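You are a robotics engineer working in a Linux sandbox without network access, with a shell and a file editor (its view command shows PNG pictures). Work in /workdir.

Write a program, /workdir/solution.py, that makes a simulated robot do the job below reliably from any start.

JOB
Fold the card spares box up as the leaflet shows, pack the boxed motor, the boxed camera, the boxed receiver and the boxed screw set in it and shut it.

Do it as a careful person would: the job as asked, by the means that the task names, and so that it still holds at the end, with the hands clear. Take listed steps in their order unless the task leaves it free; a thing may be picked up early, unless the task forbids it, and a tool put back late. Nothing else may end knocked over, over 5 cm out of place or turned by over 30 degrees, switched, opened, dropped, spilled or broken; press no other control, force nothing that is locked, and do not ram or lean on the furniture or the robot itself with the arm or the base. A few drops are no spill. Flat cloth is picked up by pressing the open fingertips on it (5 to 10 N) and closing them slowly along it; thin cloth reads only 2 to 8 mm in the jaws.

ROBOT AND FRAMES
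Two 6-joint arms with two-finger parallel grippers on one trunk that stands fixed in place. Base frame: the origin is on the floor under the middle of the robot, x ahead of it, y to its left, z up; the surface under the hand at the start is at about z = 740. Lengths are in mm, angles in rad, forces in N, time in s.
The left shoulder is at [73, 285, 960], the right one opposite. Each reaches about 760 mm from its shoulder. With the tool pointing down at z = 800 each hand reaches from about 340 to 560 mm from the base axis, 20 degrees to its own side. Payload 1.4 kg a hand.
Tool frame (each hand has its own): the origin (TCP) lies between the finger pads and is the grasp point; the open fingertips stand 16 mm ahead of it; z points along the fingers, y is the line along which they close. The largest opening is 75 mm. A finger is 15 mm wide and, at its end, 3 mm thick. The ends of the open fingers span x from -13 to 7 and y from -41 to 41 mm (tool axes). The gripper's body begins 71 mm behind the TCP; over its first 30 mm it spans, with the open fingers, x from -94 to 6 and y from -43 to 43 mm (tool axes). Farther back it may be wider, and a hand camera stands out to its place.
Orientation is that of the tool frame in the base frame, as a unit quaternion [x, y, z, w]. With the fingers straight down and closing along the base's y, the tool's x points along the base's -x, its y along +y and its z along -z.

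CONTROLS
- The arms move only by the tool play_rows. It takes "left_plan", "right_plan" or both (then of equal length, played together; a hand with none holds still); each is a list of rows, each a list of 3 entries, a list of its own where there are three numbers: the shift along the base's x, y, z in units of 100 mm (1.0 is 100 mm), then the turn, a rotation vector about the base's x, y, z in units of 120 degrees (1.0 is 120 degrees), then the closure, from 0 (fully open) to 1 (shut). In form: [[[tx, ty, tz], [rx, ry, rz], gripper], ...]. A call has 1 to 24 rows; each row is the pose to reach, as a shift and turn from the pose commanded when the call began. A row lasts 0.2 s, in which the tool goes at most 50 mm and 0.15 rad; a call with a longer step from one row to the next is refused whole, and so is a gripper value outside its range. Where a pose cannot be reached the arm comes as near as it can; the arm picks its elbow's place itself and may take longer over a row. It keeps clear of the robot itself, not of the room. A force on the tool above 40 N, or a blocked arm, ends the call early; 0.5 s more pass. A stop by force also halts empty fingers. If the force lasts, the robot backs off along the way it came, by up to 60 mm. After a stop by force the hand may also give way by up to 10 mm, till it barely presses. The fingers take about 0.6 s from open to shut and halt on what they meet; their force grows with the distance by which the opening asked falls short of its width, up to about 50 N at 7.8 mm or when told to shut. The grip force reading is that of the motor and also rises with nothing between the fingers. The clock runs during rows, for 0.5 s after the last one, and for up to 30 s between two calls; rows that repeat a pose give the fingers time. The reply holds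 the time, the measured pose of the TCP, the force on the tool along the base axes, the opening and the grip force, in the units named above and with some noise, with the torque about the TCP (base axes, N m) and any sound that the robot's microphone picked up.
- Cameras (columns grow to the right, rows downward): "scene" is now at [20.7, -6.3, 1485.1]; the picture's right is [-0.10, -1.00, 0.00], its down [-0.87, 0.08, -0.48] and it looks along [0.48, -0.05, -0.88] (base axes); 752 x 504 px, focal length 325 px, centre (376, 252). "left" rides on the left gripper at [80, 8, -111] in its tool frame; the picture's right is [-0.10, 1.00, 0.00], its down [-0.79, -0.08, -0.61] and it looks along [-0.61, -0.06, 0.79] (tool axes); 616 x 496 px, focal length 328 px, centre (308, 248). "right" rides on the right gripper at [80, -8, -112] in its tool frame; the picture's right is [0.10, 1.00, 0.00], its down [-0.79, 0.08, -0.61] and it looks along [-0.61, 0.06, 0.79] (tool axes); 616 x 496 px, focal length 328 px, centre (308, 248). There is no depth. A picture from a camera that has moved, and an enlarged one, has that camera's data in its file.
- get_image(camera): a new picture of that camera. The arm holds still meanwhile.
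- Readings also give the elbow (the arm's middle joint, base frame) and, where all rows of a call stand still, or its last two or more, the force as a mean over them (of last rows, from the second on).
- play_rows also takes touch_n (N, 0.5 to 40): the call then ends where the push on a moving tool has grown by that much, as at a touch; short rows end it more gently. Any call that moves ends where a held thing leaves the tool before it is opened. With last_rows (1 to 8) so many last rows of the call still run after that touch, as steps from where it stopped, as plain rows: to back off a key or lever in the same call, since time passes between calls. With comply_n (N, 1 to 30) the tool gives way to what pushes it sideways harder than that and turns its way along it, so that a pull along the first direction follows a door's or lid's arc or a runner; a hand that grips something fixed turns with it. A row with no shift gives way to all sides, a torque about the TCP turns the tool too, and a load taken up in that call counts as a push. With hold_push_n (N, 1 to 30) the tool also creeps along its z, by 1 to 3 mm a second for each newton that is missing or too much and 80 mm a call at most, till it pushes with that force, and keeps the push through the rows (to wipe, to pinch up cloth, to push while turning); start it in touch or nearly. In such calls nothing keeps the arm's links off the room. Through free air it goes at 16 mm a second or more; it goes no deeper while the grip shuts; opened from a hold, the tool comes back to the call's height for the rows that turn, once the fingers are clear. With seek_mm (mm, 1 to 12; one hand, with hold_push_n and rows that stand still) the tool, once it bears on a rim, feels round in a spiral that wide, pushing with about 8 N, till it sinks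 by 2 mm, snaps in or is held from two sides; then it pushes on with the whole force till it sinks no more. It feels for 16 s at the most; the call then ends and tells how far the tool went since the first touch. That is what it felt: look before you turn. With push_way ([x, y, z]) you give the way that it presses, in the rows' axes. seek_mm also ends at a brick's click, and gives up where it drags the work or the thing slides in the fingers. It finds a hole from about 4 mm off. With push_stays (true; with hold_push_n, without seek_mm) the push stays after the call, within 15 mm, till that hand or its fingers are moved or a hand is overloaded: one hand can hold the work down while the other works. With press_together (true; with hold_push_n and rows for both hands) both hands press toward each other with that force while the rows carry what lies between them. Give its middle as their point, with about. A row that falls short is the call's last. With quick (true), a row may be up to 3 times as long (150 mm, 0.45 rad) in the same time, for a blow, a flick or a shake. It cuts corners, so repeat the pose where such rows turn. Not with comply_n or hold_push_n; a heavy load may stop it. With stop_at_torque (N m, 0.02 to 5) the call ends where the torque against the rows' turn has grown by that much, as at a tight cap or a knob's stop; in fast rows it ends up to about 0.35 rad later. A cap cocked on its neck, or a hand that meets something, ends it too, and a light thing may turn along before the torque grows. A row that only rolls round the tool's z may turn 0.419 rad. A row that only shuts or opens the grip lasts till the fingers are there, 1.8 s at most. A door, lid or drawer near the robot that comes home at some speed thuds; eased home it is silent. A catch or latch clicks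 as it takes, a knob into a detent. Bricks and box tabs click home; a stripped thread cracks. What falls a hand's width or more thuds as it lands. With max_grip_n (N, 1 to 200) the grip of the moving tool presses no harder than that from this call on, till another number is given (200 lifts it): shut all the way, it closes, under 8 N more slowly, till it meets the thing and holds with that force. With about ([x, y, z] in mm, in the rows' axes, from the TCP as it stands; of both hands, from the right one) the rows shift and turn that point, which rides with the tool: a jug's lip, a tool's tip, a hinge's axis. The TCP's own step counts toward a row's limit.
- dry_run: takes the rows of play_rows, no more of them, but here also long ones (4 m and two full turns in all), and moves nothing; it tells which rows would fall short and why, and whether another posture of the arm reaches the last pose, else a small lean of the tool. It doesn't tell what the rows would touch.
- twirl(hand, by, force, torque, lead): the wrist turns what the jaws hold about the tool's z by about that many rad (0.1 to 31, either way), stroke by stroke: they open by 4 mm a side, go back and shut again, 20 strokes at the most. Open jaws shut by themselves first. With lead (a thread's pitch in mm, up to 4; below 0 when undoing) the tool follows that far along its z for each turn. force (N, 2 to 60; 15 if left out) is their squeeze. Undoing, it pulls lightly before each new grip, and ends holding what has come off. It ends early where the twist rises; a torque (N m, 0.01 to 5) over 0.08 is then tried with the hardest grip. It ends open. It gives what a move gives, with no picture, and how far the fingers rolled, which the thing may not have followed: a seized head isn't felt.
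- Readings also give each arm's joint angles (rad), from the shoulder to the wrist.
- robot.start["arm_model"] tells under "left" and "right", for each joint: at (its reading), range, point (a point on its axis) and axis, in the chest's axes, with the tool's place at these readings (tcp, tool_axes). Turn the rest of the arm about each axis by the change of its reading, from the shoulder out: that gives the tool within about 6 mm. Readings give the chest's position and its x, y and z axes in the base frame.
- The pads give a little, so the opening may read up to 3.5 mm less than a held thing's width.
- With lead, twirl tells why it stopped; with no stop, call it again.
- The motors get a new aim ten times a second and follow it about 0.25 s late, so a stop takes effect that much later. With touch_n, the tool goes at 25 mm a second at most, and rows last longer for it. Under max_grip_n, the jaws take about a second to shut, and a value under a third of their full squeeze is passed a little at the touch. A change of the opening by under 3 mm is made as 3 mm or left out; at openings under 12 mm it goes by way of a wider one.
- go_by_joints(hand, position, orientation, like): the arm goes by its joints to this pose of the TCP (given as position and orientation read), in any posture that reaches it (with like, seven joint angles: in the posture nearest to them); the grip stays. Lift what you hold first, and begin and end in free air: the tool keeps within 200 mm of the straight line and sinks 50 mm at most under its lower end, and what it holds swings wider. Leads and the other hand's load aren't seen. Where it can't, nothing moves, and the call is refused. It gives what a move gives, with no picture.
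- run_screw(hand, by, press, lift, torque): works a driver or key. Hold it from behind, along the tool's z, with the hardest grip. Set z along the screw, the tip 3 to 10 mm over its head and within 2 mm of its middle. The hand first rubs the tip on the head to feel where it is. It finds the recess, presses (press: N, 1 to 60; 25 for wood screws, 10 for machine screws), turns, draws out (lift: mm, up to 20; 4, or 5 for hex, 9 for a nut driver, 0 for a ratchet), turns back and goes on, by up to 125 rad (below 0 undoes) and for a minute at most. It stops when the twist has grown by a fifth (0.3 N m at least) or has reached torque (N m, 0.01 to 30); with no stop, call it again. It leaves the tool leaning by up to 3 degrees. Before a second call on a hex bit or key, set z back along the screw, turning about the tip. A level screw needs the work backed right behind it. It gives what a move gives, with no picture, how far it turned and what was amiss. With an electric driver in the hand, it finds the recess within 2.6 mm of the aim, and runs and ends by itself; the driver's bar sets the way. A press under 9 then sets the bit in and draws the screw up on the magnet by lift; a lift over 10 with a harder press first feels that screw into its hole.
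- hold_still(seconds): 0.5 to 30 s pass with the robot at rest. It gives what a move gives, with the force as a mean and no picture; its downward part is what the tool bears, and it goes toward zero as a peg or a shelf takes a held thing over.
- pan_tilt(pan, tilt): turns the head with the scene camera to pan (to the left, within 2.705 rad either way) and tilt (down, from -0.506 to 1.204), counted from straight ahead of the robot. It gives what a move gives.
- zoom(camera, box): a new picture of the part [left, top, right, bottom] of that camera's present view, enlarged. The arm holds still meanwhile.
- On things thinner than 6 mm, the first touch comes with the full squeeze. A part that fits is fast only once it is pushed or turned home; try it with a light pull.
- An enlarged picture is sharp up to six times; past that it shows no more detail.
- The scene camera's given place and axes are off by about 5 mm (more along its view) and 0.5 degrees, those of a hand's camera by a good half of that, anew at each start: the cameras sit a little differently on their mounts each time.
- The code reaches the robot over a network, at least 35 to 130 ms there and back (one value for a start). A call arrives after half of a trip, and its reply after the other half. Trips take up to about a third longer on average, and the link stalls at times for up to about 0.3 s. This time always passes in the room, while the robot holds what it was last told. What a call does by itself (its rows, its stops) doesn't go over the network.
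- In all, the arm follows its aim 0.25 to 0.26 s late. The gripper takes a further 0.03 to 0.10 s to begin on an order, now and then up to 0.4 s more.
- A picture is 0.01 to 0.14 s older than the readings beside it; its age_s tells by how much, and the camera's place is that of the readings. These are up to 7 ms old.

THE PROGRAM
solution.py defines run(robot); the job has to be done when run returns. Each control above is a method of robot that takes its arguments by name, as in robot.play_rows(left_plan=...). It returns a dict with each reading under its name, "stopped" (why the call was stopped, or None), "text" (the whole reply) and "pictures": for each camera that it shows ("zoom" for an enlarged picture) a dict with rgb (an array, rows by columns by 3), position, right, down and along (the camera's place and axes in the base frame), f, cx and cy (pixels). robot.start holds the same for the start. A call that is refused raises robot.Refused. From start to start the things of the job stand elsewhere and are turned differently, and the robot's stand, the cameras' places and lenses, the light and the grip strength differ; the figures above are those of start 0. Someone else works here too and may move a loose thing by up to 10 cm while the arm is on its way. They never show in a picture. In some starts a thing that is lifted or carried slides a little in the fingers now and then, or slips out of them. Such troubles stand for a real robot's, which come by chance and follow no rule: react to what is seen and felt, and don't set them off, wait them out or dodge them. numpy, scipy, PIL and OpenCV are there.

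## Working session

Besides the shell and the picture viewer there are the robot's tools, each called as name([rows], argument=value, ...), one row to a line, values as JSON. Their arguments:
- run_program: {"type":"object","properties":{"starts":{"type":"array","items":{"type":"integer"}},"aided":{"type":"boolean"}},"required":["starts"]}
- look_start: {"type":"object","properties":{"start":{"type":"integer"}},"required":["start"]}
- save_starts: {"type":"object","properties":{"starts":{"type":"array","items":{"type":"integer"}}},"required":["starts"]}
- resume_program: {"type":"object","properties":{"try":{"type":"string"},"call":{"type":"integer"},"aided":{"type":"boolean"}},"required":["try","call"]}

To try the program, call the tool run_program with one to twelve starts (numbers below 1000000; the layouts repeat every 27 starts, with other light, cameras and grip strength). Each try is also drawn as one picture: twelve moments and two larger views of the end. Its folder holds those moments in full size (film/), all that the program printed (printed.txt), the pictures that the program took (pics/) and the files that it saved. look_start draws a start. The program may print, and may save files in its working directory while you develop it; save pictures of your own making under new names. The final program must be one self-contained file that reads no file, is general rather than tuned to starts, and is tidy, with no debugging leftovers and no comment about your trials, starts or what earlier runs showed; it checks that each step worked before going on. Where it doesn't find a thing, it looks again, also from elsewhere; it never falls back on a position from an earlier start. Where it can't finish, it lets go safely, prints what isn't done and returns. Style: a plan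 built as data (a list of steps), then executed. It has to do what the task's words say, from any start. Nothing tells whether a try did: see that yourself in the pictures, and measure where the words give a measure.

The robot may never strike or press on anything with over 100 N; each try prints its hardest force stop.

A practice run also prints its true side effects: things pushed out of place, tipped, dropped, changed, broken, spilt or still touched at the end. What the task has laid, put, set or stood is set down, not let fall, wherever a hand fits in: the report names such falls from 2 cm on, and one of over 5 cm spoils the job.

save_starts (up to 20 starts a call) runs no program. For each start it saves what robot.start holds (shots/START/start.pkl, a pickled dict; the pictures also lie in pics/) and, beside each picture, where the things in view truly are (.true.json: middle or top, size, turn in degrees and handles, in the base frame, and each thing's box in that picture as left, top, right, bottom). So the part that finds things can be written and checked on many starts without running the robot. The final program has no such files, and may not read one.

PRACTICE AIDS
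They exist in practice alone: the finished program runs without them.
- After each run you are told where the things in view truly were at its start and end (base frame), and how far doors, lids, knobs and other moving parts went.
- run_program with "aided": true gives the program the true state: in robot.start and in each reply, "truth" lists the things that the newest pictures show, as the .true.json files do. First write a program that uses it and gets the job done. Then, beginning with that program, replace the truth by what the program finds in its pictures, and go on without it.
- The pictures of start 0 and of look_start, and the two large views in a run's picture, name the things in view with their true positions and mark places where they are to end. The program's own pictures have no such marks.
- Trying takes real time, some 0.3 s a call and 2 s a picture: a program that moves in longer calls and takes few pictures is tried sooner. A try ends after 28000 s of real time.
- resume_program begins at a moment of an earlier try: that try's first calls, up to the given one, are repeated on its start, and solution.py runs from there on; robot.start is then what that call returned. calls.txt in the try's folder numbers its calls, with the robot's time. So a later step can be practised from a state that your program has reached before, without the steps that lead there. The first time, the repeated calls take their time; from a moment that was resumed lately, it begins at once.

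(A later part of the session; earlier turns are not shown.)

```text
truly, at the end (base frame, mm): card spares box middle [360.0, 43.0, 741.0], turned -93.0 degrees; boxed motor middle [340.0, 82.0, 758.0], turned -93.0 degrees; card spares box inside top [362.0, 43.0, 743.0], turned -93.0 degrees; boxed camera middle [335.0, 10.0, 757.0], turned -93.0 degrees; boxed receiver middle [400.0, 80.0, 753.0], turned -93.0 degrees; boxed screw set middle [393.0, 3.0, 754.0], turned -93.0 degrees; order tray middle [392.0, -227.0, 745.0], turned -80.0 degrees; card spares box left side middle [366.0, 139.0, 764.0], turned to 89.8 degrees (shut 90.0, open 0.0); card spares box left lid wing middle [370.0, 135.0, 766.0], turned to 88.0 degrees (shut 90.0, open 0.0); card spares box left front ear middle [291.0, 115.0, 764.0], turned to 89.6 degrees (shut 90.0, open 0.0); card spares box left back ear middle [438.0, 110.0, 764.0], turned to 89.4 degrees (shut 90.0, open 0.0); card spares box wall top middle [287.0, 47.0, 786.0], turned to 94.0 degrees (shut 90.0, open 0.0); card spares box lid middle [368.0, 42.0, 783.0], turned to 95.2 degrees (shut 90.0, open 0.0); card spares box front wall middle [284.0, 47.0, 764.0], turned to 89.4 degrees (shut 90.0, open 0.0); card spares box inner wall middle [290.0, 46.0, 764.0], turned to 86.6 degrees (shut 90.0, open 0.0); card spares box lid flap middle [295.0, 46.0, 762.0], turned to 82.6 degrees (shut 90.0, open 0.0)
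truly, parts that move: card spares box inner wall turns from 90 (shut) to 0 (open) degrees: 0 at the start, 0 to 107.6 on the way, 86.6 at the end; card spares box wall top turns from 90 (shut) to 0 (open) degrees: -0 at the start, -0 to 98.4 on the way, 94 at the end; card spares box front wall turns from 90 (shut) to 0 (open) degrees: -0 at the start, -0 to 95 on the way, 89.4 at the end; card spares box left front ear turns from 90 (shut) to 0 (open) degrees: -0 at the start, -19.2 to 137.5 on the way, 89.6 at the end; card spares box right front ear turns from 90 (shut) to 0 (open) degrees: -0 at the start, -26.1 to 157.5 on the way, 89.6 at the end; card spares box left side turns from 90 (shut) to 0 (open) degrees: 0 at the start, 0 to 144.5 on the way, 89.8 at the end; card spares box right side turns from 90 (shut) to 0 (open) degrees: 0 at the start, 0 to 147 on the way, 89.7 at the end; card spares box back wall turns from 90 (shut) to 0 (open) degrees: -0 at the start, -0 to 90.6 on the way, 87.3 at the end
firm the left back ear: stopped in row 3 (left hand): the force on the tool passed its limit at 40 N (the readings are from after the stop); the commanded pose is now the measured one
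The box is folded, packed and shut.

start 122: the program ran to its end; ended at 1171 s after 455 calls; force stops 0; side effects: none; picture: runs/073_start122/film.png
truly, at the start (base frame, mm): card spares box middle [431.0, 114.0, 741.0], turned -85.0 degrees; boxed motor middle [316.0, -97.0, 759.0], turned -92.0 degrees; card spares box inside top [433.0, 115.0, 743.0], turned -85.0 degrees; boxed camera middle [319.0, -186.0, 758.0], turned -85.0 degrees; boxed receiver middle [408.0, -96.0, 754.0], turned -92.0 degrees; boxed screw set middle [411.0, -186.0, 755.0], turned -85.0 degrees; order tray middle [364.0, -141.0, 745.0], turned -89.0 degrees; card spares box inner wall middle [281.0, 102.0, 741.0], turned to 0.0 degrees (shut 90.0, open 0.0); card spares box wall top middle [306.0, 104.0, 741.0], turned to -0.0 degrees (shut 90.0, open 0.0); card spares box front wall middle [332.0, 106.0, 741.0], turned to -0.0 degrees (shut 90.0, open 0.0); card spares box right front ear middle [340.0, -13.0, 741.0], turned to -0.0 degrees (shut 90.0, open 0.0); card spares box left front ear middle [320.0, 224.0, 741.0], turned to -0.0 degrees (shut 90.0, open 0.0); card spares box right side middle [441.0, -4.0, 741.0], turned to 0.0 degrees (shut 90.0, open 0.0); card spares box left side middle [421.0, 233.0, 741.0], turned to 0.0 degrees (shut 90.0, open 0.0); card spares box right back ear middle [539.0, 4.0, 741.0], turned to 0.0 degrees (shut 90.0, open 0.0); card spares box back wall middle [530.0, 123.0, 741.0], turned to -0.0 degrees (shut 90.0, open 0.0)
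truly, at the end (base frame, mm): card spares box middle [367.0, 117.0, 741.0], turned -83.0 degrees; boxed motor middle [342.0, 154.0, 758.0], turned -85.0 degrees; card spares box inside top [369.0, 117.0, 743.0], turned -83.0 degrees; boxed receiver middle [400.0, 159.0, 753.0], turned -83.0 degrees; boxed screw set middle [409.0, 86.0, 754.0], turned -83.0 degrees; card spares box left side middle [355.0, 213.0, 764.0], turned to 89.8 degrees (shut 90.0, open 0.0); card spares box left lid wing middle [361.0, 209.0, 766.0], turned to 88.5 degrees (shut 90.0, open 0.0); card spares box left front ear middle [286.0, 176.0, 764.0], turned to 89.6 degrees (shut 90.0, open 0.0); card spares box left back ear middle [431.0, 197.0, 764.0], turned to 89.4 degrees (shut 90.0, open 0.0); card spares box wall top middle [294.0, 108.0, 786.0], turned to 94.5 degrees (shut 90.0, open 0.0); card spares box lid middle [374.0, 118.0, 783.0], turned to 95.3 degrees (shut 90.0, open 0.0); card spares box inner wall middle [297.0, 109.0, 764.0], turned to 85.9 degrees (shut 90.0, open 0.0); card spares box front wall middle [291.0, 108.0, 764.0], turned to 89.4 degrees (shut 90.0, open 0.0); card spares box lid flap middle [302.0, 109.0, 762.0], turned to 82.7 degrees (shut 90.0, open 0.0); order tray middle [364.0, -141.0, 745.0], turned -89.0 degrees; card spares box back wall middle [444.0, 126.0, 764.0], turned to 87.3 degrees (shut 90.0, open 0.0)
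truly, parts that move: card spares box inner wall turns from 90 (shut) to 0 (open) degrees: 0 at the start, 0 to 109.3 on the way, 85.9 at the end; card spares box wall top turns from 90 (shut) to 0 (open) degrees: -0 at the start, -0 to 97.7 on the way, 94.5 at the end; card spares box front wall turns from 90 (shut) to 0 (open) degrees: -0 at the start, -0 to 97 on the way, 89.4 at the end; card spares box right front ear turns from 90 (shut) to 0 (open) degrees: -0 at the start, -26.9 to 158 on the way, 89.6 at the end; card spares box left front ear turns from 90 (shut) to 0 (open) degrees: -0 at the start, -20.7 to 137.8 on the way, 89.6 at the end; card spares box right side turns from 90 (shut) to 0 (open) degrees: 0 at the start, 0 to 147.2 on the way, 89.8 at the end; card spares box left side turns from 90 (shut) to 0 (open) degrees: 0 at the start, 0 to 145.1 on the way, 89.8 at the end; card spares box right back ear turns from 90 (shut) to 0 (open) degrees: 0 at the start, -27.4 to 171.1 on the way, 89.4 at the end
The box is folded, packed and shut.

start 111: the program ran to its end; ended at 1224 s after 472 calls; force stops 0; side effects: spares tray was pushed out of place; picture: runs/073_start111/film.png
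truly, at the start (base frame, mm): card spares box middle [448.0, 150.0, 741.0], turned -94.0 degrees; boxed motor middle [325.0, -58.0, 759.0], turned -93.0 degrees; card spares box inside top [450.0, 150.0, 743.0], turned -94.0 degrees; boxed camera middle [326.0, -148.0, 758.0], turned -86.0 degrees; boxed receiver middle [417.0, -59.0, 754.0], turned -93.0 degrees; boxed screw set middle [418.0, -149.0, 755.0], turned -85.0 degrees; order tray middle [372.0, -104.0, 745.0], turned -89.0 degrees; card spares box right front ear middle [339.0, 38.0, 741.0], turned to -0.0 degrees (shut 90.0, open 0.0); card spares box inner wall middle [298.0, 160.0, 741.0], turned to 0.0 degrees (shut 90.0, open 0.0); card spares box right side middle [440.0, 32.0, 741.0], turned to 0.0 degrees (shut 90.0, open 0.0); card spares box wall top middle [323.0, 159.0, 741.0], turned to -0.0 degrees (shut 90.0, open 0.0); card spares box front wall middle [349.0, 157.0, 741.0], turned to -0.0 degrees (shut 90.0, open 0.0); card spares box right back ear middle [539.0, 25.0, 741.0], turned to 0.0 degrees (shut 90.0, open 0.0); card spares box left front ear middle [355.0, 276.0, 741.0], turned to -0.0 degrees (shut 90.0, open 0.0); card spares box left side middle [456.0, 269.0, 741.0], turned to 0.0 degrees (shut 90.0, open 0.0); landing pad middle [607.0, -263.0, 764.0], its own corners [[616.0, -269.0, 741.0], [533.0, -175.0, 750.0], [596.0, -212.0, 830.0], [711.0, -377.0, 741.0]], 19% lying open
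truly, at the end (base frame, mm): card spares box middle [358.0, 152.0, 741.0], turned -78.0 degrees; card spares box inside top [360.0, 152.0, 743.0], turned -78.0 degrees; boxed receiver middle [387.0, 198.0, 753.0], turned -77.0 degrees; boxed screw set middle [402.0, 124.0, 754.0], turned -78.0 degrees; card spares box left side middle [338.0, 246.0, 764.0], turned to 90.5 degrees (shut 90.0, open 0.0); card spares box left lid wing middle [344.0, 243.0, 766.0], turned to 88.0 degrees (shut 90.0, open 0.0); card spares box left front ear middle [272.0, 203.0, 764.0], turned to 89.6 degrees (shut 90.0, open 0.0); card spares box left back ear middle [415.0, 236.0, 764.0], turned to 89.4 degrees (shut 90.0, open 0.0); card spares box wall top middle [286.0, 137.0, 787.0], turned to 80.9 degrees (shut 90.0, open 0.0); card spares box lid middle [365.0, 153.0, 783.0], turned to 95.3 degrees (shut 90.0, open 0.0); card spares box inner wall middle [289.0, 137.0, 765.0], turned to 99.1 degrees (shut 90.0, open 0.0); card spares box front wall middle [283.0, 136.0, 764.0], turned to 89.5 degrees (shut 90.0, open 0.0); card spares box lid flap middle [294.0, 138.0, 762.0], turned to 83.1 degrees (shut 90.0, open 0.0); card spares box back wall middle [434.0, 168.0, 764.0], turned to 87.3 degrees (shut 90.0, open 0.0); card spares box right front ear middle [300.0, 70.0, 764.0], turned to 89.6 degrees (shut 90.0, open 0.0); order tray middle [305.0, -78.0, 745.0], turned -98.0 degrees
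truly, parts that move: card spares box right front ear turns from 90 (shut) to 0 (open) degrees: -0 at the start, -26.6 to 153.8 on the way, 89.6 at the end; card spares box inner wall turns from 90 (shut) to 0 (open) degrees: 0 at the start, 0 to 111.2 on the way, 99.1 at the end; card spares box right side turns from 90 (shut) to 0 (open) degrees: 0 at the start, 0 to 147.2 on the way, 90.2 at the end; card spares box wall top turns from 90 (shut) to 0 (open) degrees: -0 at the start, -0 to 97.8 on the way, 80.9 at the end; card spares box front wall turns from 90 (shut) to 0 (open) degrees: -0 at the start, -4.4 to 94.1 on the way, 89.5 at the end; card spares box right back ear turns from 90 (shut) to 0 (open) degrees: 0 at the start, -27.1 to 169.9 on the way, 89.4 at the end; card spares box left front ear turns from 90 (shut) to 0 (open) degrees: -0 at the start, -21.6 to 139.7 on the way, 89.6 at the end; card spares box left side turns from 90 (shut) to 0 (open) degrees: 0 at the start, 0 to 145.4 on the way, 90.5 at the end
lay the blank straight: the fingertips did not catch the blank's edges
The box is folded, packed and shut.

start 113: the program ran to its end; ended at 1157 s after 454 calls; force stops 0; side effects: none; picture: runs/073_start113/film.png
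truly, at the start (base frame, mm): card spares box middle [397.0, 174.0, 741.0], turned -80.0 degrees; boxed motor middle [279.0, -50.0, 759.0], turned -92.0 degrees; card spares box inside top [398.0, 174.0, 743.0], turned -80.0 degrees; boxed camera middle [281.0, -139.0, 758.0], turned -85.0 degrees; boxed receiver middle [371.0, -49.0, 754.0], turned -92.0 degrees; boxed screw set middle [373.0, -139.0, 755.0], turned -85.0 degrees; order tray middle [326.0, -94.0, 745.0], turned -89.0 degrees; card spares box front wall middle [299.0, 157.0, 741.0], turned to -0.0 degrees (shut 90.0, open 0.0); card spares box wall top middle [273.0, 153.0, 741.0], turned to -0.0 degrees (shut 90.0, open 0.0); card spares box inner wall middle [248.0, 149.0, 741.0], turned to 0.0 degrees (shut 90.0, open 0.0); card spares box right front ear middle [316.0, 40.0, 741.0], turned to -0.0 degrees (shut 90.0, open 0.0); card spares box right side middle [416.0, 56.0, 741.0], turned to 0.0 degrees (shut 90.0, open 0.0); card spares box left front ear middle [276.0, 274.0, 741.0], turned to -0.0 degrees (shut 90.0, open 0.0); card spares box left side middle [377.0, 291.0, 741.0], turned to 0.0 degrees (shut 90.0, open 0.0); card spares box back wall middle [494.0, 190.0, 741.0], turned to -0.0 degrees (shut 90.0, open 0.0); card spares box right back ear middle [514.0, 73.0, 741.0], turned to 0.0 degrees (shut 90.0, open 0.0)
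truly, at the end (base frame, mm): card spares box middle [360.0, 162.0, 741.0], turned -78.0 degrees; card spares box inside top [362.0, 162.0, 743.0], turned -78.0 degrees; boxed receiver middle [390.0, 208.0, 753.0], turned -79.0 degrees; boxed screw set middle [404.0, 134.0, 754.0], turned -78.0 degrees; card spares box left lid wing middle [346.0, 254.0, 769.0], turned to 87.8 degrees (shut 90.0, open 0.0); card spares box left side middle [340.0, 257.0, 764.0], turned to 89.7 degrees (shut 90.0, open 0.0); card spares box left back ear middle [418.0, 247.0, 764.0], turned to 89.4 degrees (shut 90.0, open 0.0); card spares box lid middle [367.0, 163.0, 786.0], turned to 93.2 degrees (shut 90.0, open 0.0); card spares box wall top middle [288.0, 147.0, 786.0], turned to 93.9 degrees (shut 90.0, open 0.0); card spares box lid flap middle [296.0, 149.0, 767.0], turned to 84.9 degrees (shut 90.0, open 0.0); card spares box inner wall middle [292.0, 148.0, 764.0], turned to 86.7 degrees (shut 90.0, open 0.0); card spares box front wall middle [285.0, 146.0, 764.0], turned to 89.4 degrees (shut 90.0, open 0.0); card spares box back wall middle [436.0, 178.0, 764.0], turned to 87.2 degrees (shut 90.0, open 0.0); order tray middle [316.0, -99.0, 745.0], turned -86.0 degrees; landing pad middle [557.0, -263.0, 764.0], its own corners [[566.0, -269.0, 741.0], [483.0, -175.0, 750.0], [546.0, -212.0, 830.0], [661.0, -377.0, 741.0]], 19% lying open; card spares box right front ear middle [302.0, 80.0, 764.0], turned to 89.6 degrees (shut 90.0, open 0.0)
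truly, parts that move: card spares box front wall turns from 90 (shut) to 0 (open) degrees: -0 at the start, -0 to 95.1 on the way, 89.4 at the end; card spares box wall top turns from 90 (shut) to 0 (open) degrees: -0 at the start, -0 to 97.1 on the way, 93.9 at the end; card spares box inner wall turns from 90 (shut) to 0 (open) degrees: 0 at the start, 0 to 109.4 on the way, 86.7 at the end; card spares box right front ear turns from 90 (shut) to 0 (open) degrees: -0 at the start, -24.3 to 159.4 on the way, 89.6 at the end; card spares box right side turns from 90 (shut) to 0 (open) degrees: 0 at the start, 0 to 146.4 on the way, 89.7 at the end; card spares box left front ear turns from 90 (shut) to 0 (open) degrees: -0 at the start, -22.1 to 141.4 on the way, 89.6 at the end; card spares box left side turns from 90 (shut) to 0 (open) degrees: 0 at the start, 0 to 145.6 on the way, 89.7 at the end; card spares box back wall turns from 90 (shut) to 0 (open) degrees: -0 at the start, -0 to 90.7 on the way, 87.2 at the end
The box is folded, packed and shut.

start 115: the program ran to its end; ended at 1168 s after 453 calls; force stops 0; side effects: none; picture: runs/073_start115/film.png
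truly, at the start (base frame, mm): card spares box middle [456.0, 159.0, 741.0], turned -121.0 degrees; boxed motor middle [351.0, -80.0, 759.0], turned -91.0 degrees; card spares box inside top [457.0, 158.0, 743.0], turned -121.0 degrees; boxed camera middle [355.0, -170.0, 758.0], turned -84.0 degrees; boxed receiver middle [443.0, -78.0, 754.0], turned -91.0 degrees; boxed screw set middle [447.0, -168.0, 755.0], turned -84.0 degrees; card spares box right front ear middle [307.0, 111.0, 741.0], turned to -0.0 degrees (shut 90.0, open 0.0); order tray middle [399.0, -124.0, 745.0], turned -88.0 degrees; card spares box wall top middle [349.0, 224.0, 741.0], turned to -0.0 degrees (shut 90.0, open 0.0); card spares box front wall middle [371.0, 211.0, 741.0], turned to -0.0 degrees (shut 90.0, open 0.0); card spares box inner wall middle [328.0, 238.0, 741.0], turned to 0.0 degrees (shut 90.0, open 0.0); card spares box right side middle [394.0, 57.0, 741.0], turned to 0.0 degrees (shut 90.0, open 0.0); card spares box right back ear middle [478.0, 6.0, 741.0], turned to 0.0 degrees (shut 90.0, open 0.0); card spares box left front ear middle [431.0, 314.0, 741.0], turned to -0.0 degrees (shut 90.0, open 0.0); card spares box back wall middle [541.0, 107.0, 741.0], turned to -0.0 degrees (shut 90.0, open 0.0); card spares box left side middle [518.0, 261.0, 741.0], turned to 0.0 degrees (shut 90.0, open 0.0)
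truly, at the end (base frame, mm): card spares box middle [355.0, 132.0, 741.0], turned -80.0 degrees; card spares box inside top [357.0, 133.0, 743.0], turned -80.0 degrees; boxed receiver middle [386.0, 176.0, 753.0], turned -80.0 degrees; boxed screw set middle [398.0, 101.0, 754.0], turned -80.0 degrees; card spares box left lid wing middle [344.0, 224.0, 767.0], turned to 87.6 degrees (shut 90.0, open 0.0); card spares box left side middle [339.0, 227.0, 764.0], turned to 89.8 degrees (shut 90.0, open 0.0); card spares box left front ear middle [271.0, 187.0, 764.0], turned to 89.6 degrees (shut 90.0, open 0.0); card spares box left back ear middle [416.0, 215.0, 764.0], turned to 89.4 degrees (shut 90.0, open 0.0); card spares box wall top middle [283.0, 120.0, 786.0], turned to 93.8 degrees (shut 90.0, open 0.0); card spares box lid middle [362.0, 134.0, 784.0], turned to 94.3 degrees (shut 90.0, open 0.0); card spares box lid flap middle [291.0, 121.0, 764.0], turned to 83.6 degrees (shut 90.0, open 0.0); card spares box inner wall middle [286.0, 120.0, 764.0], turned to 86.8 degrees (shut 90.0, open 0.0); card spares box front wall middle [280.0, 119.0, 764.0], turned to 89.4 degrees (shut 90.0, open 0.0); card spares box back wall middle [432.0, 146.0, 764.0], turned to 87.3 degrees (shut 90.0, open 0.0); order tray middle [399.0, -124.0, 745.0], turned -88.0 degrees; card spares box right front ear middle [295.0, 53.0, 764.0], turned to 89.6 degrees (shut 90.0, open 0.0)
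truly, parts that move: card spares box right front ear turns from 90 (shut) to 0 (open) degrees: -0 at the start, -26.1 to 159 on the way, 89.6 at the end; card spares box wall top turns from 90 (shut) to 0 (open) degrees: -0 at the start, -0 to 97.6 on the way, 93.8 at the end; card spares box front wall turns from 90 (shut) to 0 (open) degrees: -0 at the start, -0 to 94.5 on the way, 89.4 at the end; card spares box inner wall turns from 90 (shut) to 0 (open) degrees: 0 at the start, 0 to 110.3 on the way, 86.8 at the end; card spares box right side turns from 90 (shut) to 0 (open) degrees: 0 at the start, -0.2 to 147 on the way, 89.7 at the end; card spares box right back ear turns from 90 (shut) to 0 (open) degrees: 0 at the start, -26.6 to 164.6 on the way, 89.3 at the end; card spares box left front ear turns from 90 (shut) to 0 (open) degrees: -0 at the start, -22.1 to 139 on the way, 89.6 at the end; card spares box back wall turns from 90 (shut) to 0 (open) degrees: -0 at the start, -0.1 to 90.7 on the way, 87.3 at the end
The box is folded, packed and shut.

start 121: the program ran to its end; ended at 1197 s after 466 calls; force stops 0; side effects: none; picture: runs/073_start121/film.png
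truly, at the start (base frame, mm): card spares box middle [395.0, 168.0, 741.0], turned -79.0 degrees; boxed motor middle [300.0, -58.0, 759.0], turned -91.0 degrees; card spares box inside top [396.0, 168.0, 743.0], turned -79.0 degrees; boxed camera middle [304.0, -147.0, 758.0], turned -84.0 degrees; boxed receiver middle [392.0, -55.0, 754.0], turned -91.0 degrees; boxed screw set middle [396.0, -145.0, 755.0], turned -83.0 degrees; order tray middle [348.0, -101.0, 745.0], turned -87.0 degrees; card spares box front wall middle [297.0, 150.0, 741.0], turned to -0.0 degrees (shut 90.0, open 0.0); card spares box wall top middle [272.0, 145.0, 741.0], turned to -0.0 degrees (shut 90.0, open 0.0); card spares box inner wall middle [247.0, 140.0, 741.0], turned to 0.0 degrees (shut 90.0, open 0.0); landing pad middle [557.0, -263.0, 764.0], its own corners [[566.0, -269.0, 741.0], [483.0, -175.0, 750.0], [546.0, -212.0, 830.0], [661.0, -377.0, 741.0]], 19% lying open; card spares box right front ear middle [317.0, 32.0, 741.0], turned to -0.0 degrees (shut 90.0, open 0.0); card spares box left front ear middle [273.0, 266.0, 741.0], turned to -0.0 degrees (shut 90.0, open 0.0); card spares box right side middle [417.0, 51.0, 741.0], turned to 0.0 degrees (shut 90.0, open 0.0); card spares box left side middle [373.0, 285.0, 741.0], turned to 0.0 degrees (shut 90.0, open 0.0); card spares box back wall middle [492.0, 186.0, 741.0], turned to -0.0 degrees (shut 90.0, open 0.0)
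truly, at the end (base frame, mm): card spares box middle [361.0, 155.0, 741.0], turned -76.0 degrees; boxed motor middle [332.0, 186.0, 758.0], turned -77.0 degrees; card spares box inside top [362.0, 156.0, 743.0], turned -76.0 degrees; boxed receiver middle [387.0, 201.0, 753.0], turned -76.0 degrees; boxed screw set middle [405.0, 127.0, 754.0], turned -76.0 degrees; card spares box left lid wing middle [342.0, 246.0, 768.0], turned to 87.7 degrees (shut 90.0, open 0.0); card spares box left side middle [337.0, 249.0, 764.0], turned to 89.9 degrees (shut 90.0, open 0.0); card spares box left front ear middle [273.0, 203.0, 764.0], turned to 89.6 degrees (shut 90.0, open 0.0); card spares box left back ear middle [414.0, 242.0, 764.0], turned to 89.4 degrees (shut 90.0, open 0.0); card spares box lid middle [368.0, 157.0, 785.0], turned to 94.2 degrees (shut 90.0, open 0.0); card spares box wall top middle [290.0, 137.0, 786.0], turned to 93.9 degrees (shut 90.0, open 0.0); card spares box lid flap middle [297.0, 139.0, 765.0], turned to 83.8 degrees (shut 90.0, open 0.0); card spares box inner wall middle [293.0, 138.0, 764.0], turned to 86.7 degrees (shut 90.0, open 0.0); card spares box front wall middle [286.0, 136.0, 764.0], turned to 89.4 degrees (shut 90.0, open 0.0); card spares box back wall middle [436.0, 174.0, 764.0], turned to 87.3 degrees (shut 90.0, open 0.0); card spares box right front ear middle [307.0, 71.0, 764.0], turned to 89.6 degrees (shut 90.0, open 0.0)
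truly, parts that move: card spares box front wall turns from 90 (shut) to 0 (open) degrees: -0 at the start, -0 to 97.2 on the way, 89.4 at the end; card spares box wall top turns from 90 (shut) to 0 (open) degrees: -0 at the start, -0 to 97.7 on the way, 93.9 at the end; card spares box inner wall turns from 90 (shut) to 0 (open) degrees: 0 at the start, 0 to 109.6 on the way, 86.7 at the end; card spares box right front ear turns from 90 (shut) to 0 (open) degrees: -0 at the start, -19.1 to 155.1 on the way, 89.6 at the end; card spares box left front ear turns from 90 (shut) to 0 (open) degrees: -0 at the start, -22.2 to 141.5 on the way, 89.6 at the end; card spares box right side turns from 90 (shut) to 0 (open) degrees: 0 at the start, 0 to 144.5 on the way, 89.7 at the end; card spares box left side turns from 90 (shut) to 0 (open) degrees: 0 at the start, 0 to 145.7 on the way, 89.9 at the end; card spares box back wall turns from 90 (shut) to 0 (open) degrees: -0 at the start, -0.1 to 90.7 on the way, 87.3 at the end
The box is folded, packed and shut.

start 134: the program ran to its end; ended at 1211 s after 453 calls; force stops 0; side effects: none; picture: runs/073_start134/film.png
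truly, at the start (base frame, mm): card spares box middle [423.0, 204.0, 741.0], turned -96.0 degrees; boxed motor middle [345.0, -73.0, 759.0], turned -100.0 degrees; card spares box inside top [425.0, 204.0, 743.0], turned -96.0 degrees; boxed camera middle [335.0, -163.0, 758.0], turned -92.0 degrees; boxed receiver middle [436.0, -85.0, 754.0], turned -100.0 degrees; boxed screw set middle [426.0, -174.0, 755.0], turned -92.0 degrees; card spares box wall top middle [299.0, 218.0, 741.0], turned to -0.0 degrees (shut 90.0, open 0.0); card spares box right front ear middle [309.0, 97.0, 741.0], turned to -0.0 degrees (shut 90.0, open 0.0); card spares box front wall middle [324.0, 215.0, 741.0], turned to -0.0 degrees (shut 90.0, open 0.0); card spares box inner wall middle [273.0, 220.0, 741.0], turned to 0.0 degrees (shut 90.0, open 0.0); card spares box right side middle [410.0, 86.0, 741.0], turned to 0.0 degrees (shut 90.0, open 0.0); card spares box left front ear middle [335.0, 333.0, 741.0], turned to -0.0 degrees (shut 90.0, open 0.0); order tray middle [386.0, -124.0, 745.0], turned -96.0 degrees; card spares box left side middle [436.0, 323.0, 741.0], turned to 0.0 degrees (shut 90.0, open 0.0); card spares box right back ear middle [508.0, 75.0, 741.0], turned to 0.0 degrees (shut 90.0, open 0.0); card spares box back wall middle [522.0, 193.0, 741.0], turned to -0.0 degrees (shut 90.0, open 0.0)
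truly, at the end (base frame, mm): card spares box middle [355.0, 134.0, 741.0], turned -81.0 degrees; card spares box inside top [356.0, 134.0, 743.0], turned -81.0 degrees; boxed receiver middle [387.0, 176.0, 753.0], turned -83.0 degrees; card spares box left lid wing middle [344.0, 226.0, 771.0], turned to 87.8 degrees (shut 90.0, open 0.0); card spares box left side middle [339.0, 229.0, 764.0], turned to 89.8 degrees (shut 90.0, open 0.0); card spares box left front ear middle [271.0, 190.0, 764.0], turned to 89.6 degrees (shut 90.0, open 0.0); card spares box left back ear middle [416.0, 216.0, 764.0], turned to 89.4 degrees (shut 90.0, open 0.0); card spares box lid middle [362.0, 135.0, 788.0], turned to 91.9 degrees (shut 90.0, open 0.0); card spares box wall top middle [282.0, 122.0, 786.0], turned to 93.7 degrees (shut 90.0, open 0.0); card spares box lid flap middle [290.0, 124.0, 771.0], turned to 86.1 degrees (shut 90.0, open 0.0); card spares box inner wall middle [285.0, 123.0, 764.0], turned to 86.8 degrees (shut 90.0, open 0.0); card spares box front wall middle [279.0, 122.0, 764.0], turned to 89.4 degrees (shut 90.0, open 0.0); card spares box back wall middle [431.0, 146.0, 764.0], turned to 87.1 degrees (shut 90.0, open 0.0); order tray middle [386.0, -124.0, 745.0], turned -96.0 degrees; card spares box right front ear middle [293.0, 55.0, 764.0], turned to 89.6 degrees (shut 90.0, open 0.0); card spares box right back ear middle [438.0, 75.0, 764.0], turned to 89.4 degrees (shut 90.0, open 0.0)
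truly, parts that move: card spares box wall top turns from 90 (shut) to 0 (open) degrees: -0 at the start, -0 to 97.7 on the way, 93.7 at the end; card spares box right front ear turns from 90 (shut) to 0 (open) degrees: -0 at the start, -27.3 to 159.2 on the way, 89.6 at the end; card spares box front wall turns from 90 (shut) to 0 (open) degrees: -0 at the start, -0 to 97 on the way, 89.4 at the end; card spares box inner wall turns from 90 (shut) to 0 (open) degrees: 0 at the start, 0 to 108.5 on the way, 86.8 at the end; card spares box right side turns from 90 (shut) to 0 (open) degrees: 0 at the start, 0 to 147.4 on the way, 89.7 at the end; card spares box left front ear turns from 90 (shut) to 0 (open) degrees: -0 at the start, -21.7 to 139.9 on the way, 89.6 at the end; card spares box left side turns from 90 (shut) to 0 (open) degrees: 0 at the start, 0 to 145.5 on the way, 89.8 at the end; card spares box right back ear turns from 90 (shut) to 0 (open) degrees: 0 at the start, -27.9 to 166.9 on the way, 89.4 at the end
The box is folded, packed and shut.
```

```bash
cd /workdir && mkdir -p keep/073 && for d in runs/073_*; do n=$(basename $d); mkdir -p keep/073/$n; cp -r $d/pics $d/calls.txt $d/printed.txt $d/film.png keep/073/$n/ 2>/dev/null; done; ls runs/073_start111 runs/073_start111/pics | head -60; du -sh keep; df -h . | tail -1
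```

```text
runs/073_start111:
calls.txt
film
film.png
pics
printed.txt
solution.py

runs/073_start111/pics:
000_left.json
000_left.png
000_right.json
000_right.png
000_scene.json
000_scene.png
002_zoom.json
002_zoom.png
003_zoom.json
003_zoom.png
004_zoom.json
004_zoom.png
007_left.json
007_left.png
009_left.json
009_left.png
012_left.json
012_left.png
014_left.json
014_left.png
017_left.json
017_left.png
019_left.json
019_left.png
022_left.json
022_left.png
024_left.json
024_left.png
027_zoom.json
027_zoom.png
029_right.json
029_right.png
032_right.json
032_right.png
035_right.json
035_right.png
037_right.json
037_right.png
040_right.json
040_right.png
042_right.json
042_right.png
045_right.json
045_right.png
047_right.json
047_right.png
050_zoom.json
050_zoom.png
052_zoom.json
052_zoom.png
064_zoom.json
4.4G	keep
/dev/vda        252G   16G   66G  19% /
```

View /workdir/runs/073_start111/film.png

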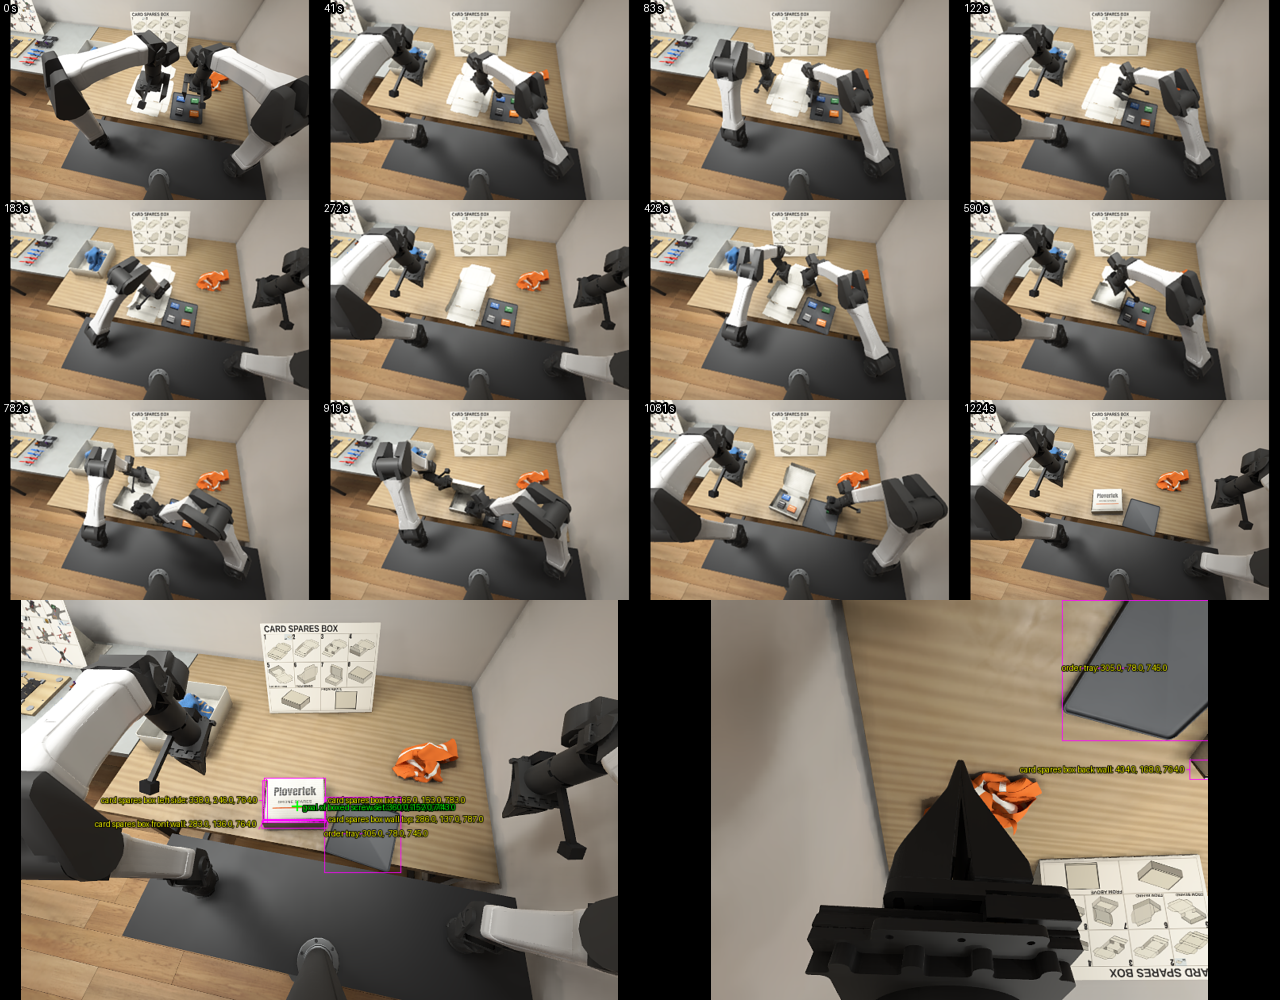

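```bash
cd /workdir && sed -n 45,100p runs/073_start111/calls.txt | cut -c1-200; grep -n "^def \|^class " src/50_fold.py; cat dev/m.py | head -30
```

```text
45 83.2 s play_rows
46 85.9 s play_rows
47 88.9 s play_rows
48 91.9 s play_rows
49 95.7 s play_rows
50 95.8 s zoom
51 97.5 s play_rows
52 100.5 s play_rows
53 102.6 s play_rows
54 105.5 s play_rows
55 108.3 s play_rows
56 110.7 s play_rows
57 114.5 s play_rows
58 114.7 s zoom
59 116.4 s play_rows
60 120.2 s play_rows
61 122.2 s play_rows
62 125.2 s play_rows
63 126.0 s play_rows
64 129.8 s play_rows
65 131.9 s play_rows
66 137.4 s play_rows
67 142.4 s play_rows
68 147.0 s play_rows
69 150.2 s play_rows
70 151.2 s play_rows
71 155.3 s play_rows
72 156.9 s play_rows
73 158.9 s play_rows
74 161.5 s play_rows
75 165.3 s play_rows
76 167.2 s play_rows
77 172.4 s play_rows
78 183.1 s hold_still
79 188.5 s play_rows
80 199.1 s hold_still
81 203.1 s play_rows
82 205.7 s play_rows
83 206.5 s play_rows
84 209.3 s play_rows
85 211.4 s play_rows
86 211.4 s zoom
87 213.1 s play_rows
88 216.5 s play_rows
89 218.5 s play_rows
90 221.5 s play_rows
91 223.5 s play_rows
92 229.5 s play_rows
93 230.3 s play_rows
94 240.9 s hold_still
95 246.3 s play_rows
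96 256.9 s hold_still
97 260.9 s play_rows
98 263.5 s play_rows
99 264.3 s play_rows
100 267.1 s play_rows
9:def contact(point, R, offset, opening, push=NO_PUSH):
14:def lifted(pose, height):
18:def drawn_back(pose, distance):
22:def pushing(pose, push):
26:def reaching_lean(arm, point):
31:def standing(arm, point, side=None, lean=0.0, camera=None):
43:def off_body(arm, point, R):
49:def overhead(arm, pose, height):
57:def approach(rig, goals, height=SAFE_HEIGHT):
64:def press_down(rig, poses, force):
70:def let_up(rig, hands, height=30.0):
75:def check_grip(rig, hand, thing, least=1.0, most=6.0):
80:def hold_pose(box, hand, u, v, lean=22.0, turn=0.0):
87:def turned_about(pose, pivot, turn):
97:def lay_blank(work):
135:def prise_sides(work):
185:def swing(work, hand, panel, grip, angles, down=3.0):
191:def take_hold(work, hand, panel, grip, angle, opening=30.0):
200:def scoop(work, hand, panel, grip, width, slope=40.0):
222:def withdraw(rig, hand, poses, speed=80):
232:def let_go(work, hand, opening=30.0, distance=50.0):
239:def way_to(box, middle, heading):
244:def nearness(box, middle, heading):
249:def fold_side(work, panel, place):
266:def carry_by_side(work, panel, grip, place):
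273:def set_back(work, place):
286:def leading_spot(R, normal, depth, opening=0.0):
296:def fold_ear(work, hand, end):
326:def rolled(box, front, top, inner):
330:def raise_front(work):
372:def straighten_sides(work):
391:def roll_front(work):
#!/usr/bin/env python3
"""montage: m.py RUN cols width names..."""
import sys, glob
from PIL import Image, ImageDraw
run=(glob.glob('/workdir/runs/'+sys.argv[1]) or [None])[0] or sorted(glob.glob('/workdir/runs/%s*'%('' if sys.argv[1]=='last' else sys.argv[1])),key=lambda p:int(p.split('/')[-1].split('_')[0]))[-1]
cols=int(sys.argv[2]); w=int(sys.argv[3]); fs=[]
for n in sys.argv[4:] or ['*']:
    if n.startswith('f'): fs+=sorted(glob.glob(run+'/film/%s*.png'%n[1:]))
    elif '-' in n and n[0].isdigit():
        a,b=map(int,n.split('-')); fs+=[f for f in sorted(glob.glob(run+'/pics/*.png')) if a<=int(f.split('/')[-1].split('_')[0])<=b]
    elif n.isdigit(): fs+=sorted(glob.glob(run+'/pics/%03d_*.png'%int(n)))
    elif n.startswith('/'): fs+=sorted(glob.glob(run+n))
    else: fs+=[f for f in sorted(glob.glob(run+'/pics/*%s*.png'%n)) if '/000_' not in f]
ims=[Image.open(f).convert('RGB') for f in fs]
h=int(w*min(i.height/i.width for i in ims))
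W=Image.new('RGB',(w*cols,h*((len(ims)+cols-1)//cols)))
for k,(f,i) in enumerate(zip(fs,ims)):
    s=min(w/i.width,h/i.height); i=i.resize((int(i.width*s),int(i.height*s)),Image.LANCZOS)
    d=ImageDraw.Draw(i); t=f.split('/')[-1][:-4]; d.rectangle([0,0,6*len(t)+4,12],fill='black'); d.text((2,0),t,fill='yellow')
    W.paste(i,((k%cols)*w,(k//cols)*h))
W.save('/workdir/pics/m.png'); print(run,len(ims),W.size)
```

```bash
cd /workdir && sed -n 1,175p src/50_fold.py
```

```text
# ---------------------------------------------------------------- basic moves

SAFE_HEIGHT = TABLE + 120
FINGER_EDGE = 6.0


def contact(point, R, offset, opening, push=NO_PUSH):
    """The pose that brings the spot at offset (tool axes, from between the fingertips) to point."""
    return point - R @ np.array(offset, float), R, opening, np.array(push, float)


def lifted(pose, height):
    return pose[0] + height * Z, pose[1], pose[2]


def drawn_back(pose, distance):
    return pose[0] - distance * pose[1][:, 2], pose[1], pose[2]


def pushing(pose, push):
    return pose[0], pose[1], pose[2], np.array(push, float)


def reaching_lean(arm, point):
    """By how many degrees a hand has to lean toward its shoulder to reach so far."""
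    return float(np.clip((norm((arm.base + arm.error[9:12] - point)[:2]) - 433) / 5.2, 0, 45))


def standing(arm, point, side=None, lean=0.0, camera=None):
    """Fingers down, the hand leaning by lean degrees toward side, and toward its shoulder as far as the reach asks.

    The camera faces the shoulder, or as nearly the given way as the wrist allows.
    """
    home = (arm.base - point) * vec(1, 1, 0)
    slope = np.tan(rad(lean)) * unit(home if side is None else side)
    slope = slope + unit(home) * max(0.0, np.tan(rad(reaching_lean(arm, point))) - slope @ unit(home))
    turn = 0.0 if camera is None else np.arctan2(np.cross(home, camera)[2], home @ camera)
    return frame(-Z - slope, rz(np.clip(turn, -rad(98), rad(98))) @ home)


def off_body(arm, point, R):
    """The orientation, leant away from the robot's body if the hand would come too close to that."""
    leant = [ry(rad(away)) @ R for away in range(0, 17, 2)]
    return next((R for R in leant if arm.body_gap(point, R) > BODY_ROOM - 8), leant[-1])


def overhead(arm, pose, height):
    """The pose raised to that height, and as much nearer to the shoulder as keeps the elbow bent."""
    point, R, opening = lifted(pose, max(0.0, height - pose[0][2]))
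    home = unit((arm.base - point) * vec(1, 1, 0))
    pull = next((pull for pull in range(0, 30, 3) if arm.joints(point + pull * home, R)[2] > rad(42)), 30)
    return point + pull * home, R, opening


def approach(rig, goals, height=SAFE_HEIGHT):
    """Go up, across, and down to poses in free air."""
    rig.move({hand: [overhead(rig.arm[hand], rig.goal(hand), height)] for hand in goals}, 120)
    rig.travel({hand: overhead(rig.arm[hand], pose, height) for hand, pose in goals.items()})
    rig.travel(goals)


def press_down(rig, poses, force):
    approach(rig, {hand: lifted(pose, 20) for hand, pose in poses.items()})
    rig.move({hand: [pose] + [pushing(lifted(pose, -3), -share * force * Z) for share in np.linspace(0, 1, 8)]
              for hand, pose in poses.items()}, 30)


def let_up(rig, hands, height=30.0):
    poses = {hand: rig.goal(hand) for hand in hands}
    rig.move({hand: [pose[:3], drawn_back(lifted(pose, height / 2), height / 2)] for hand, pose in poses.items()}, 50)


def check_grip(rig, hand, thing, least=1.0, most=6.0):
    if not least <= rig.arm[hand].width <= most:
        raise Failed("the %s hand did not get hold of the %s" % (hand, thing))


def hold_pose(box, hand, u, v, lean=22.0, turn=0.0):
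    """Both open fingertips on the card, one behind the other, the hand leaning to its own side."""
    s = SIDE[hand]
    R = box.R @ rz(s * rad(turn)) @ rx(-s * rad(lean)) @ frame(-Z, s * Y)
    return contact(box.at(u, v, CARD), R, (FINGER_EDGE, 0, 0), FULL_OPENING)


def turned_about(pose, pivot, turn):
    return pivot + expm(turn) @ (pose[0] - pivot), expm(turn) @ pose[1], *pose[2:]


# ---------------------------------------------------------------- folding

# A grip is a place along the crease, the distance from it, the hand's skew and the side that it faces.
SIDE_GRIPS = {"right side": (0, 22, 33, 1), "left side": (20, 20, -28, -1)}


def lay_blank(work):
    """Take the flat blank between two fingertips, by its side edges, and slide it to its place."""
    rig, way = work.rig, way_to(work.box, *work.place("flat"))

    def merit(u):
        spot = way[0].at(u, -142, 0)
        return min(work.tray.gap(spot), 32) - 0.1 * abs(spot[0] - 400)

    along = max(range(-60, 61, 15), key=merit)

    def fingers(*stages):
        """Each stage is the blank's place, the tips' gap to its edges, their height, their squeeze and their press.

        A finger that moves away from its shoulder tends to rise, so it keeps some press on the way.
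        """
        paths = {}
        for hand, s in SIDE.items():
            spots = [box.at(along, 150 * s, 0) for box in way]
            lean = 1.3 * max(reaching_lean(rig.arm[hand], spot) for spot in spots)
            least = np.clip((norm(spots[-1] - rig.arm[hand].base) - norm(spots[0] - rig.arm[hand].base)) / 8, 0, 2.5)
            R = ry(-rad(lean)) @ rx(s * rad(4)) @ frame(-Z, -X)
            paths[hand] = [contact(box.at(along, s * (145 + gap), height), box.R @ R, (FINGER_EDGE * min(1, lean / 5), 0, 0), 0.0,
                                   box.R @ vec(0, -s * squeeze, -max(down, least * (squeeze > 0))))
                           for box, gap, height, squeeze, down in stages]
        return paths

    approach(rig, {hand: poses[0][:3] for hand, poses in fingers((way[0], 10, 15, 0, 0)).items()})
    rig.move(fingers((way[0], 10, -2, 0, 0), (way[0], 10, -2, 0, 2.5), (way[0], 0, -2, 1.5, 3.5), (way[0], 0, -2, 5, 3.5)), 25, rest=1)
    work.see("edges")
    dbg("span", norm(rig.arm["left"].pose()[0] - rig.arm["right"].pose()[0]))
    if norm(rig.arm["left"].pose()[0] - rig.arm["right"].pose()[0]) < 280:
        raise Failed("the fingertips did not catch the blank's edges")
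    rig.move(fingers(*[(box, 0, 3, 5, 0) for box in way]), 45, rest=2)
    work.see("there")
    rig.move(fingers((way[-1], 0, 0, 4, 0.5), (way[-1], 0, 0, 0, 0.5), (way[-1], 5, 2, 0, 0), (way[-1], 6, 45, 0, 0)), 40)
    work.box = way[-1]


def prise_sides(work):
    """Get the left fingers under the left side, then bend both sides far enough that they stay off the table."""
    rig, box = work.rig, work.box
    first, second = (FINGER_EDGE, -39, 0), (FINGER_EDGE, 39, 0)

    def fingers(point, offset, lean, yaw=0, roll=0, push=(0, 0, 0)):
        R = box.R @ rz(rad(yaw)) @ ry(rad(roll)) @ rx(-rad(lean)) @ frame(-Z, -Y)
        return contact(box.at(*point), R, offset, FULL_OPENING, box.R @ vec(*push))

    press_down(rig, {"right": hold_pose(box, "right", 27, -115, 26)}, 24)
    approach(rig, {"left": fingers((60, 150, 15), first, -10, -8)})
    push = (0, -6, 0)
    rig.move({"left": [
        fingers((60, 149, 0), first, -10, -8),
        fingers((60, 149, 0), first, -10, -8, 0, (0, 0, -2)),
        fingers((60, 142, 0), first, -10, -8, 0, (0, -2, -2)),
        fingers((60, 142, 0), first, -10, -8, 0, (0, -6, -2)),
        fingers((60, 142, 21), first, -10, -8, 0, push),
        fingers((60, 142, 21), first, -10, -8, -12, push),
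        fingers((60, 142, 21), first, -10, 0, -12, push),
        fingers((-18, 142, 5), second, -10, 5, -12, push),
        fingers((-18, 141, 22), (FINGER_EDGE, 39, -17), 0, 5, 0, (0, -4, 0)),
        fingers((-18, 141, 22), (FINGER_EDGE, 39, -17), 25, 0, 0, (0, -3, 0))]}, 20)

    def arc(angle, force):
        a = rad(angle)
        point = (60, -96.5 + 238.6 * np.cos(a), 238.6 * np.sin(a))
        return fingers(point, (FINGER_EDGE, -39, -min(30, 2 * angle + 8)), np.interp(angle, (6, 18, 30, 68), (25, 35, 35, 15)),
                       -0.25 * (angle - 6), 0, (0, -force * np.sin(a) - np.interp(angle, (6, 20), (2, 0.5)), force * np.cos(a)))

    rig.move({"left": [arc(a, min(1.4, a / 15)) for a in (6, 12, 20, 30, 40, 50, 62)]}, 80, rest=2)
    rig.move({"left": [arc(a, max(0, a - 35) / 25) for a in (56, 50, 42, 30, 18)]}, 80)
    rig.move({"left": [drawn_back(rig.goal("left"), 60)]})

    def raised(tilt, slope, radius, opening):
        a, b = rad(tilt), rad(slope)
        tip = box.at(20, -96.5 + 193 * np.cos(a) + radius * np.cos(b), HINGE_LEVEL + 193 * np.sin(a) + radius * np.sin(b))
        return tip, box.folded("left side", slope).pinch("left side", 0, 0, -28, -1)[1], opening

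    rig.travel({"left": raised(15, 32, 75, 60.0)})
    rig.move({"left": [raised(15, 32, 20, 60.0)]}, 60)
```

```bash
cd /workdir && python3 dev/m.py 073_start111 3 520 2-2 50-52 58-64 86-86; ls runs/073_start111/pics | grep png | sed -n 20,34p; ls runs/073_start111/film; cat src/37_parts.py | sed -n '/^class Tray/,/^class Part/p' | head -70; sed -n 236,250p src/50_fold.py
```

```text
/workdir/runs/073_start111 4 (1560, 696)
040_right.png
042_right.png
045_right.png
047_right.png
050_zoom.png
052_zoom.png
064_zoom.png
075_zoom.png
112_zoom.png
131_zoom.png
146_zoom.png
162_zoom.png
178_zoom.png
193_zoom.png
207_zoom.png
00_0s.png
01_41s.png
02_83s.png
03_122s.png
04_183s.png
05_272s.png
06_428s.png
07_590s.png
08_782s.png
09_919s.png
10_1081s.png
11_1224s.png
    withdraw(rig, hand, [pose] * 3 + [drawn_back(pose, distance), lifted(drawn_back(pose, distance), 45)])


def way_to(box, middle, heading):
    return [box.moved(box.middle + t * (middle - box.middle), box.heading + t * (heading - box.heading))
            for t in np.linspace(0, 1, 5)]


def nearness(box, middle, heading):
    """By how much the box is nearer to a place than it has to be."""
    return 16 - max(norm(box.middle - middle), 2.7 * abs(deg(box.heading - heading)))


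def fold_side(work, panel, place):
    """Card springs back by nearly half, so bend the side far over, twice; then carry the box on by it."""
```

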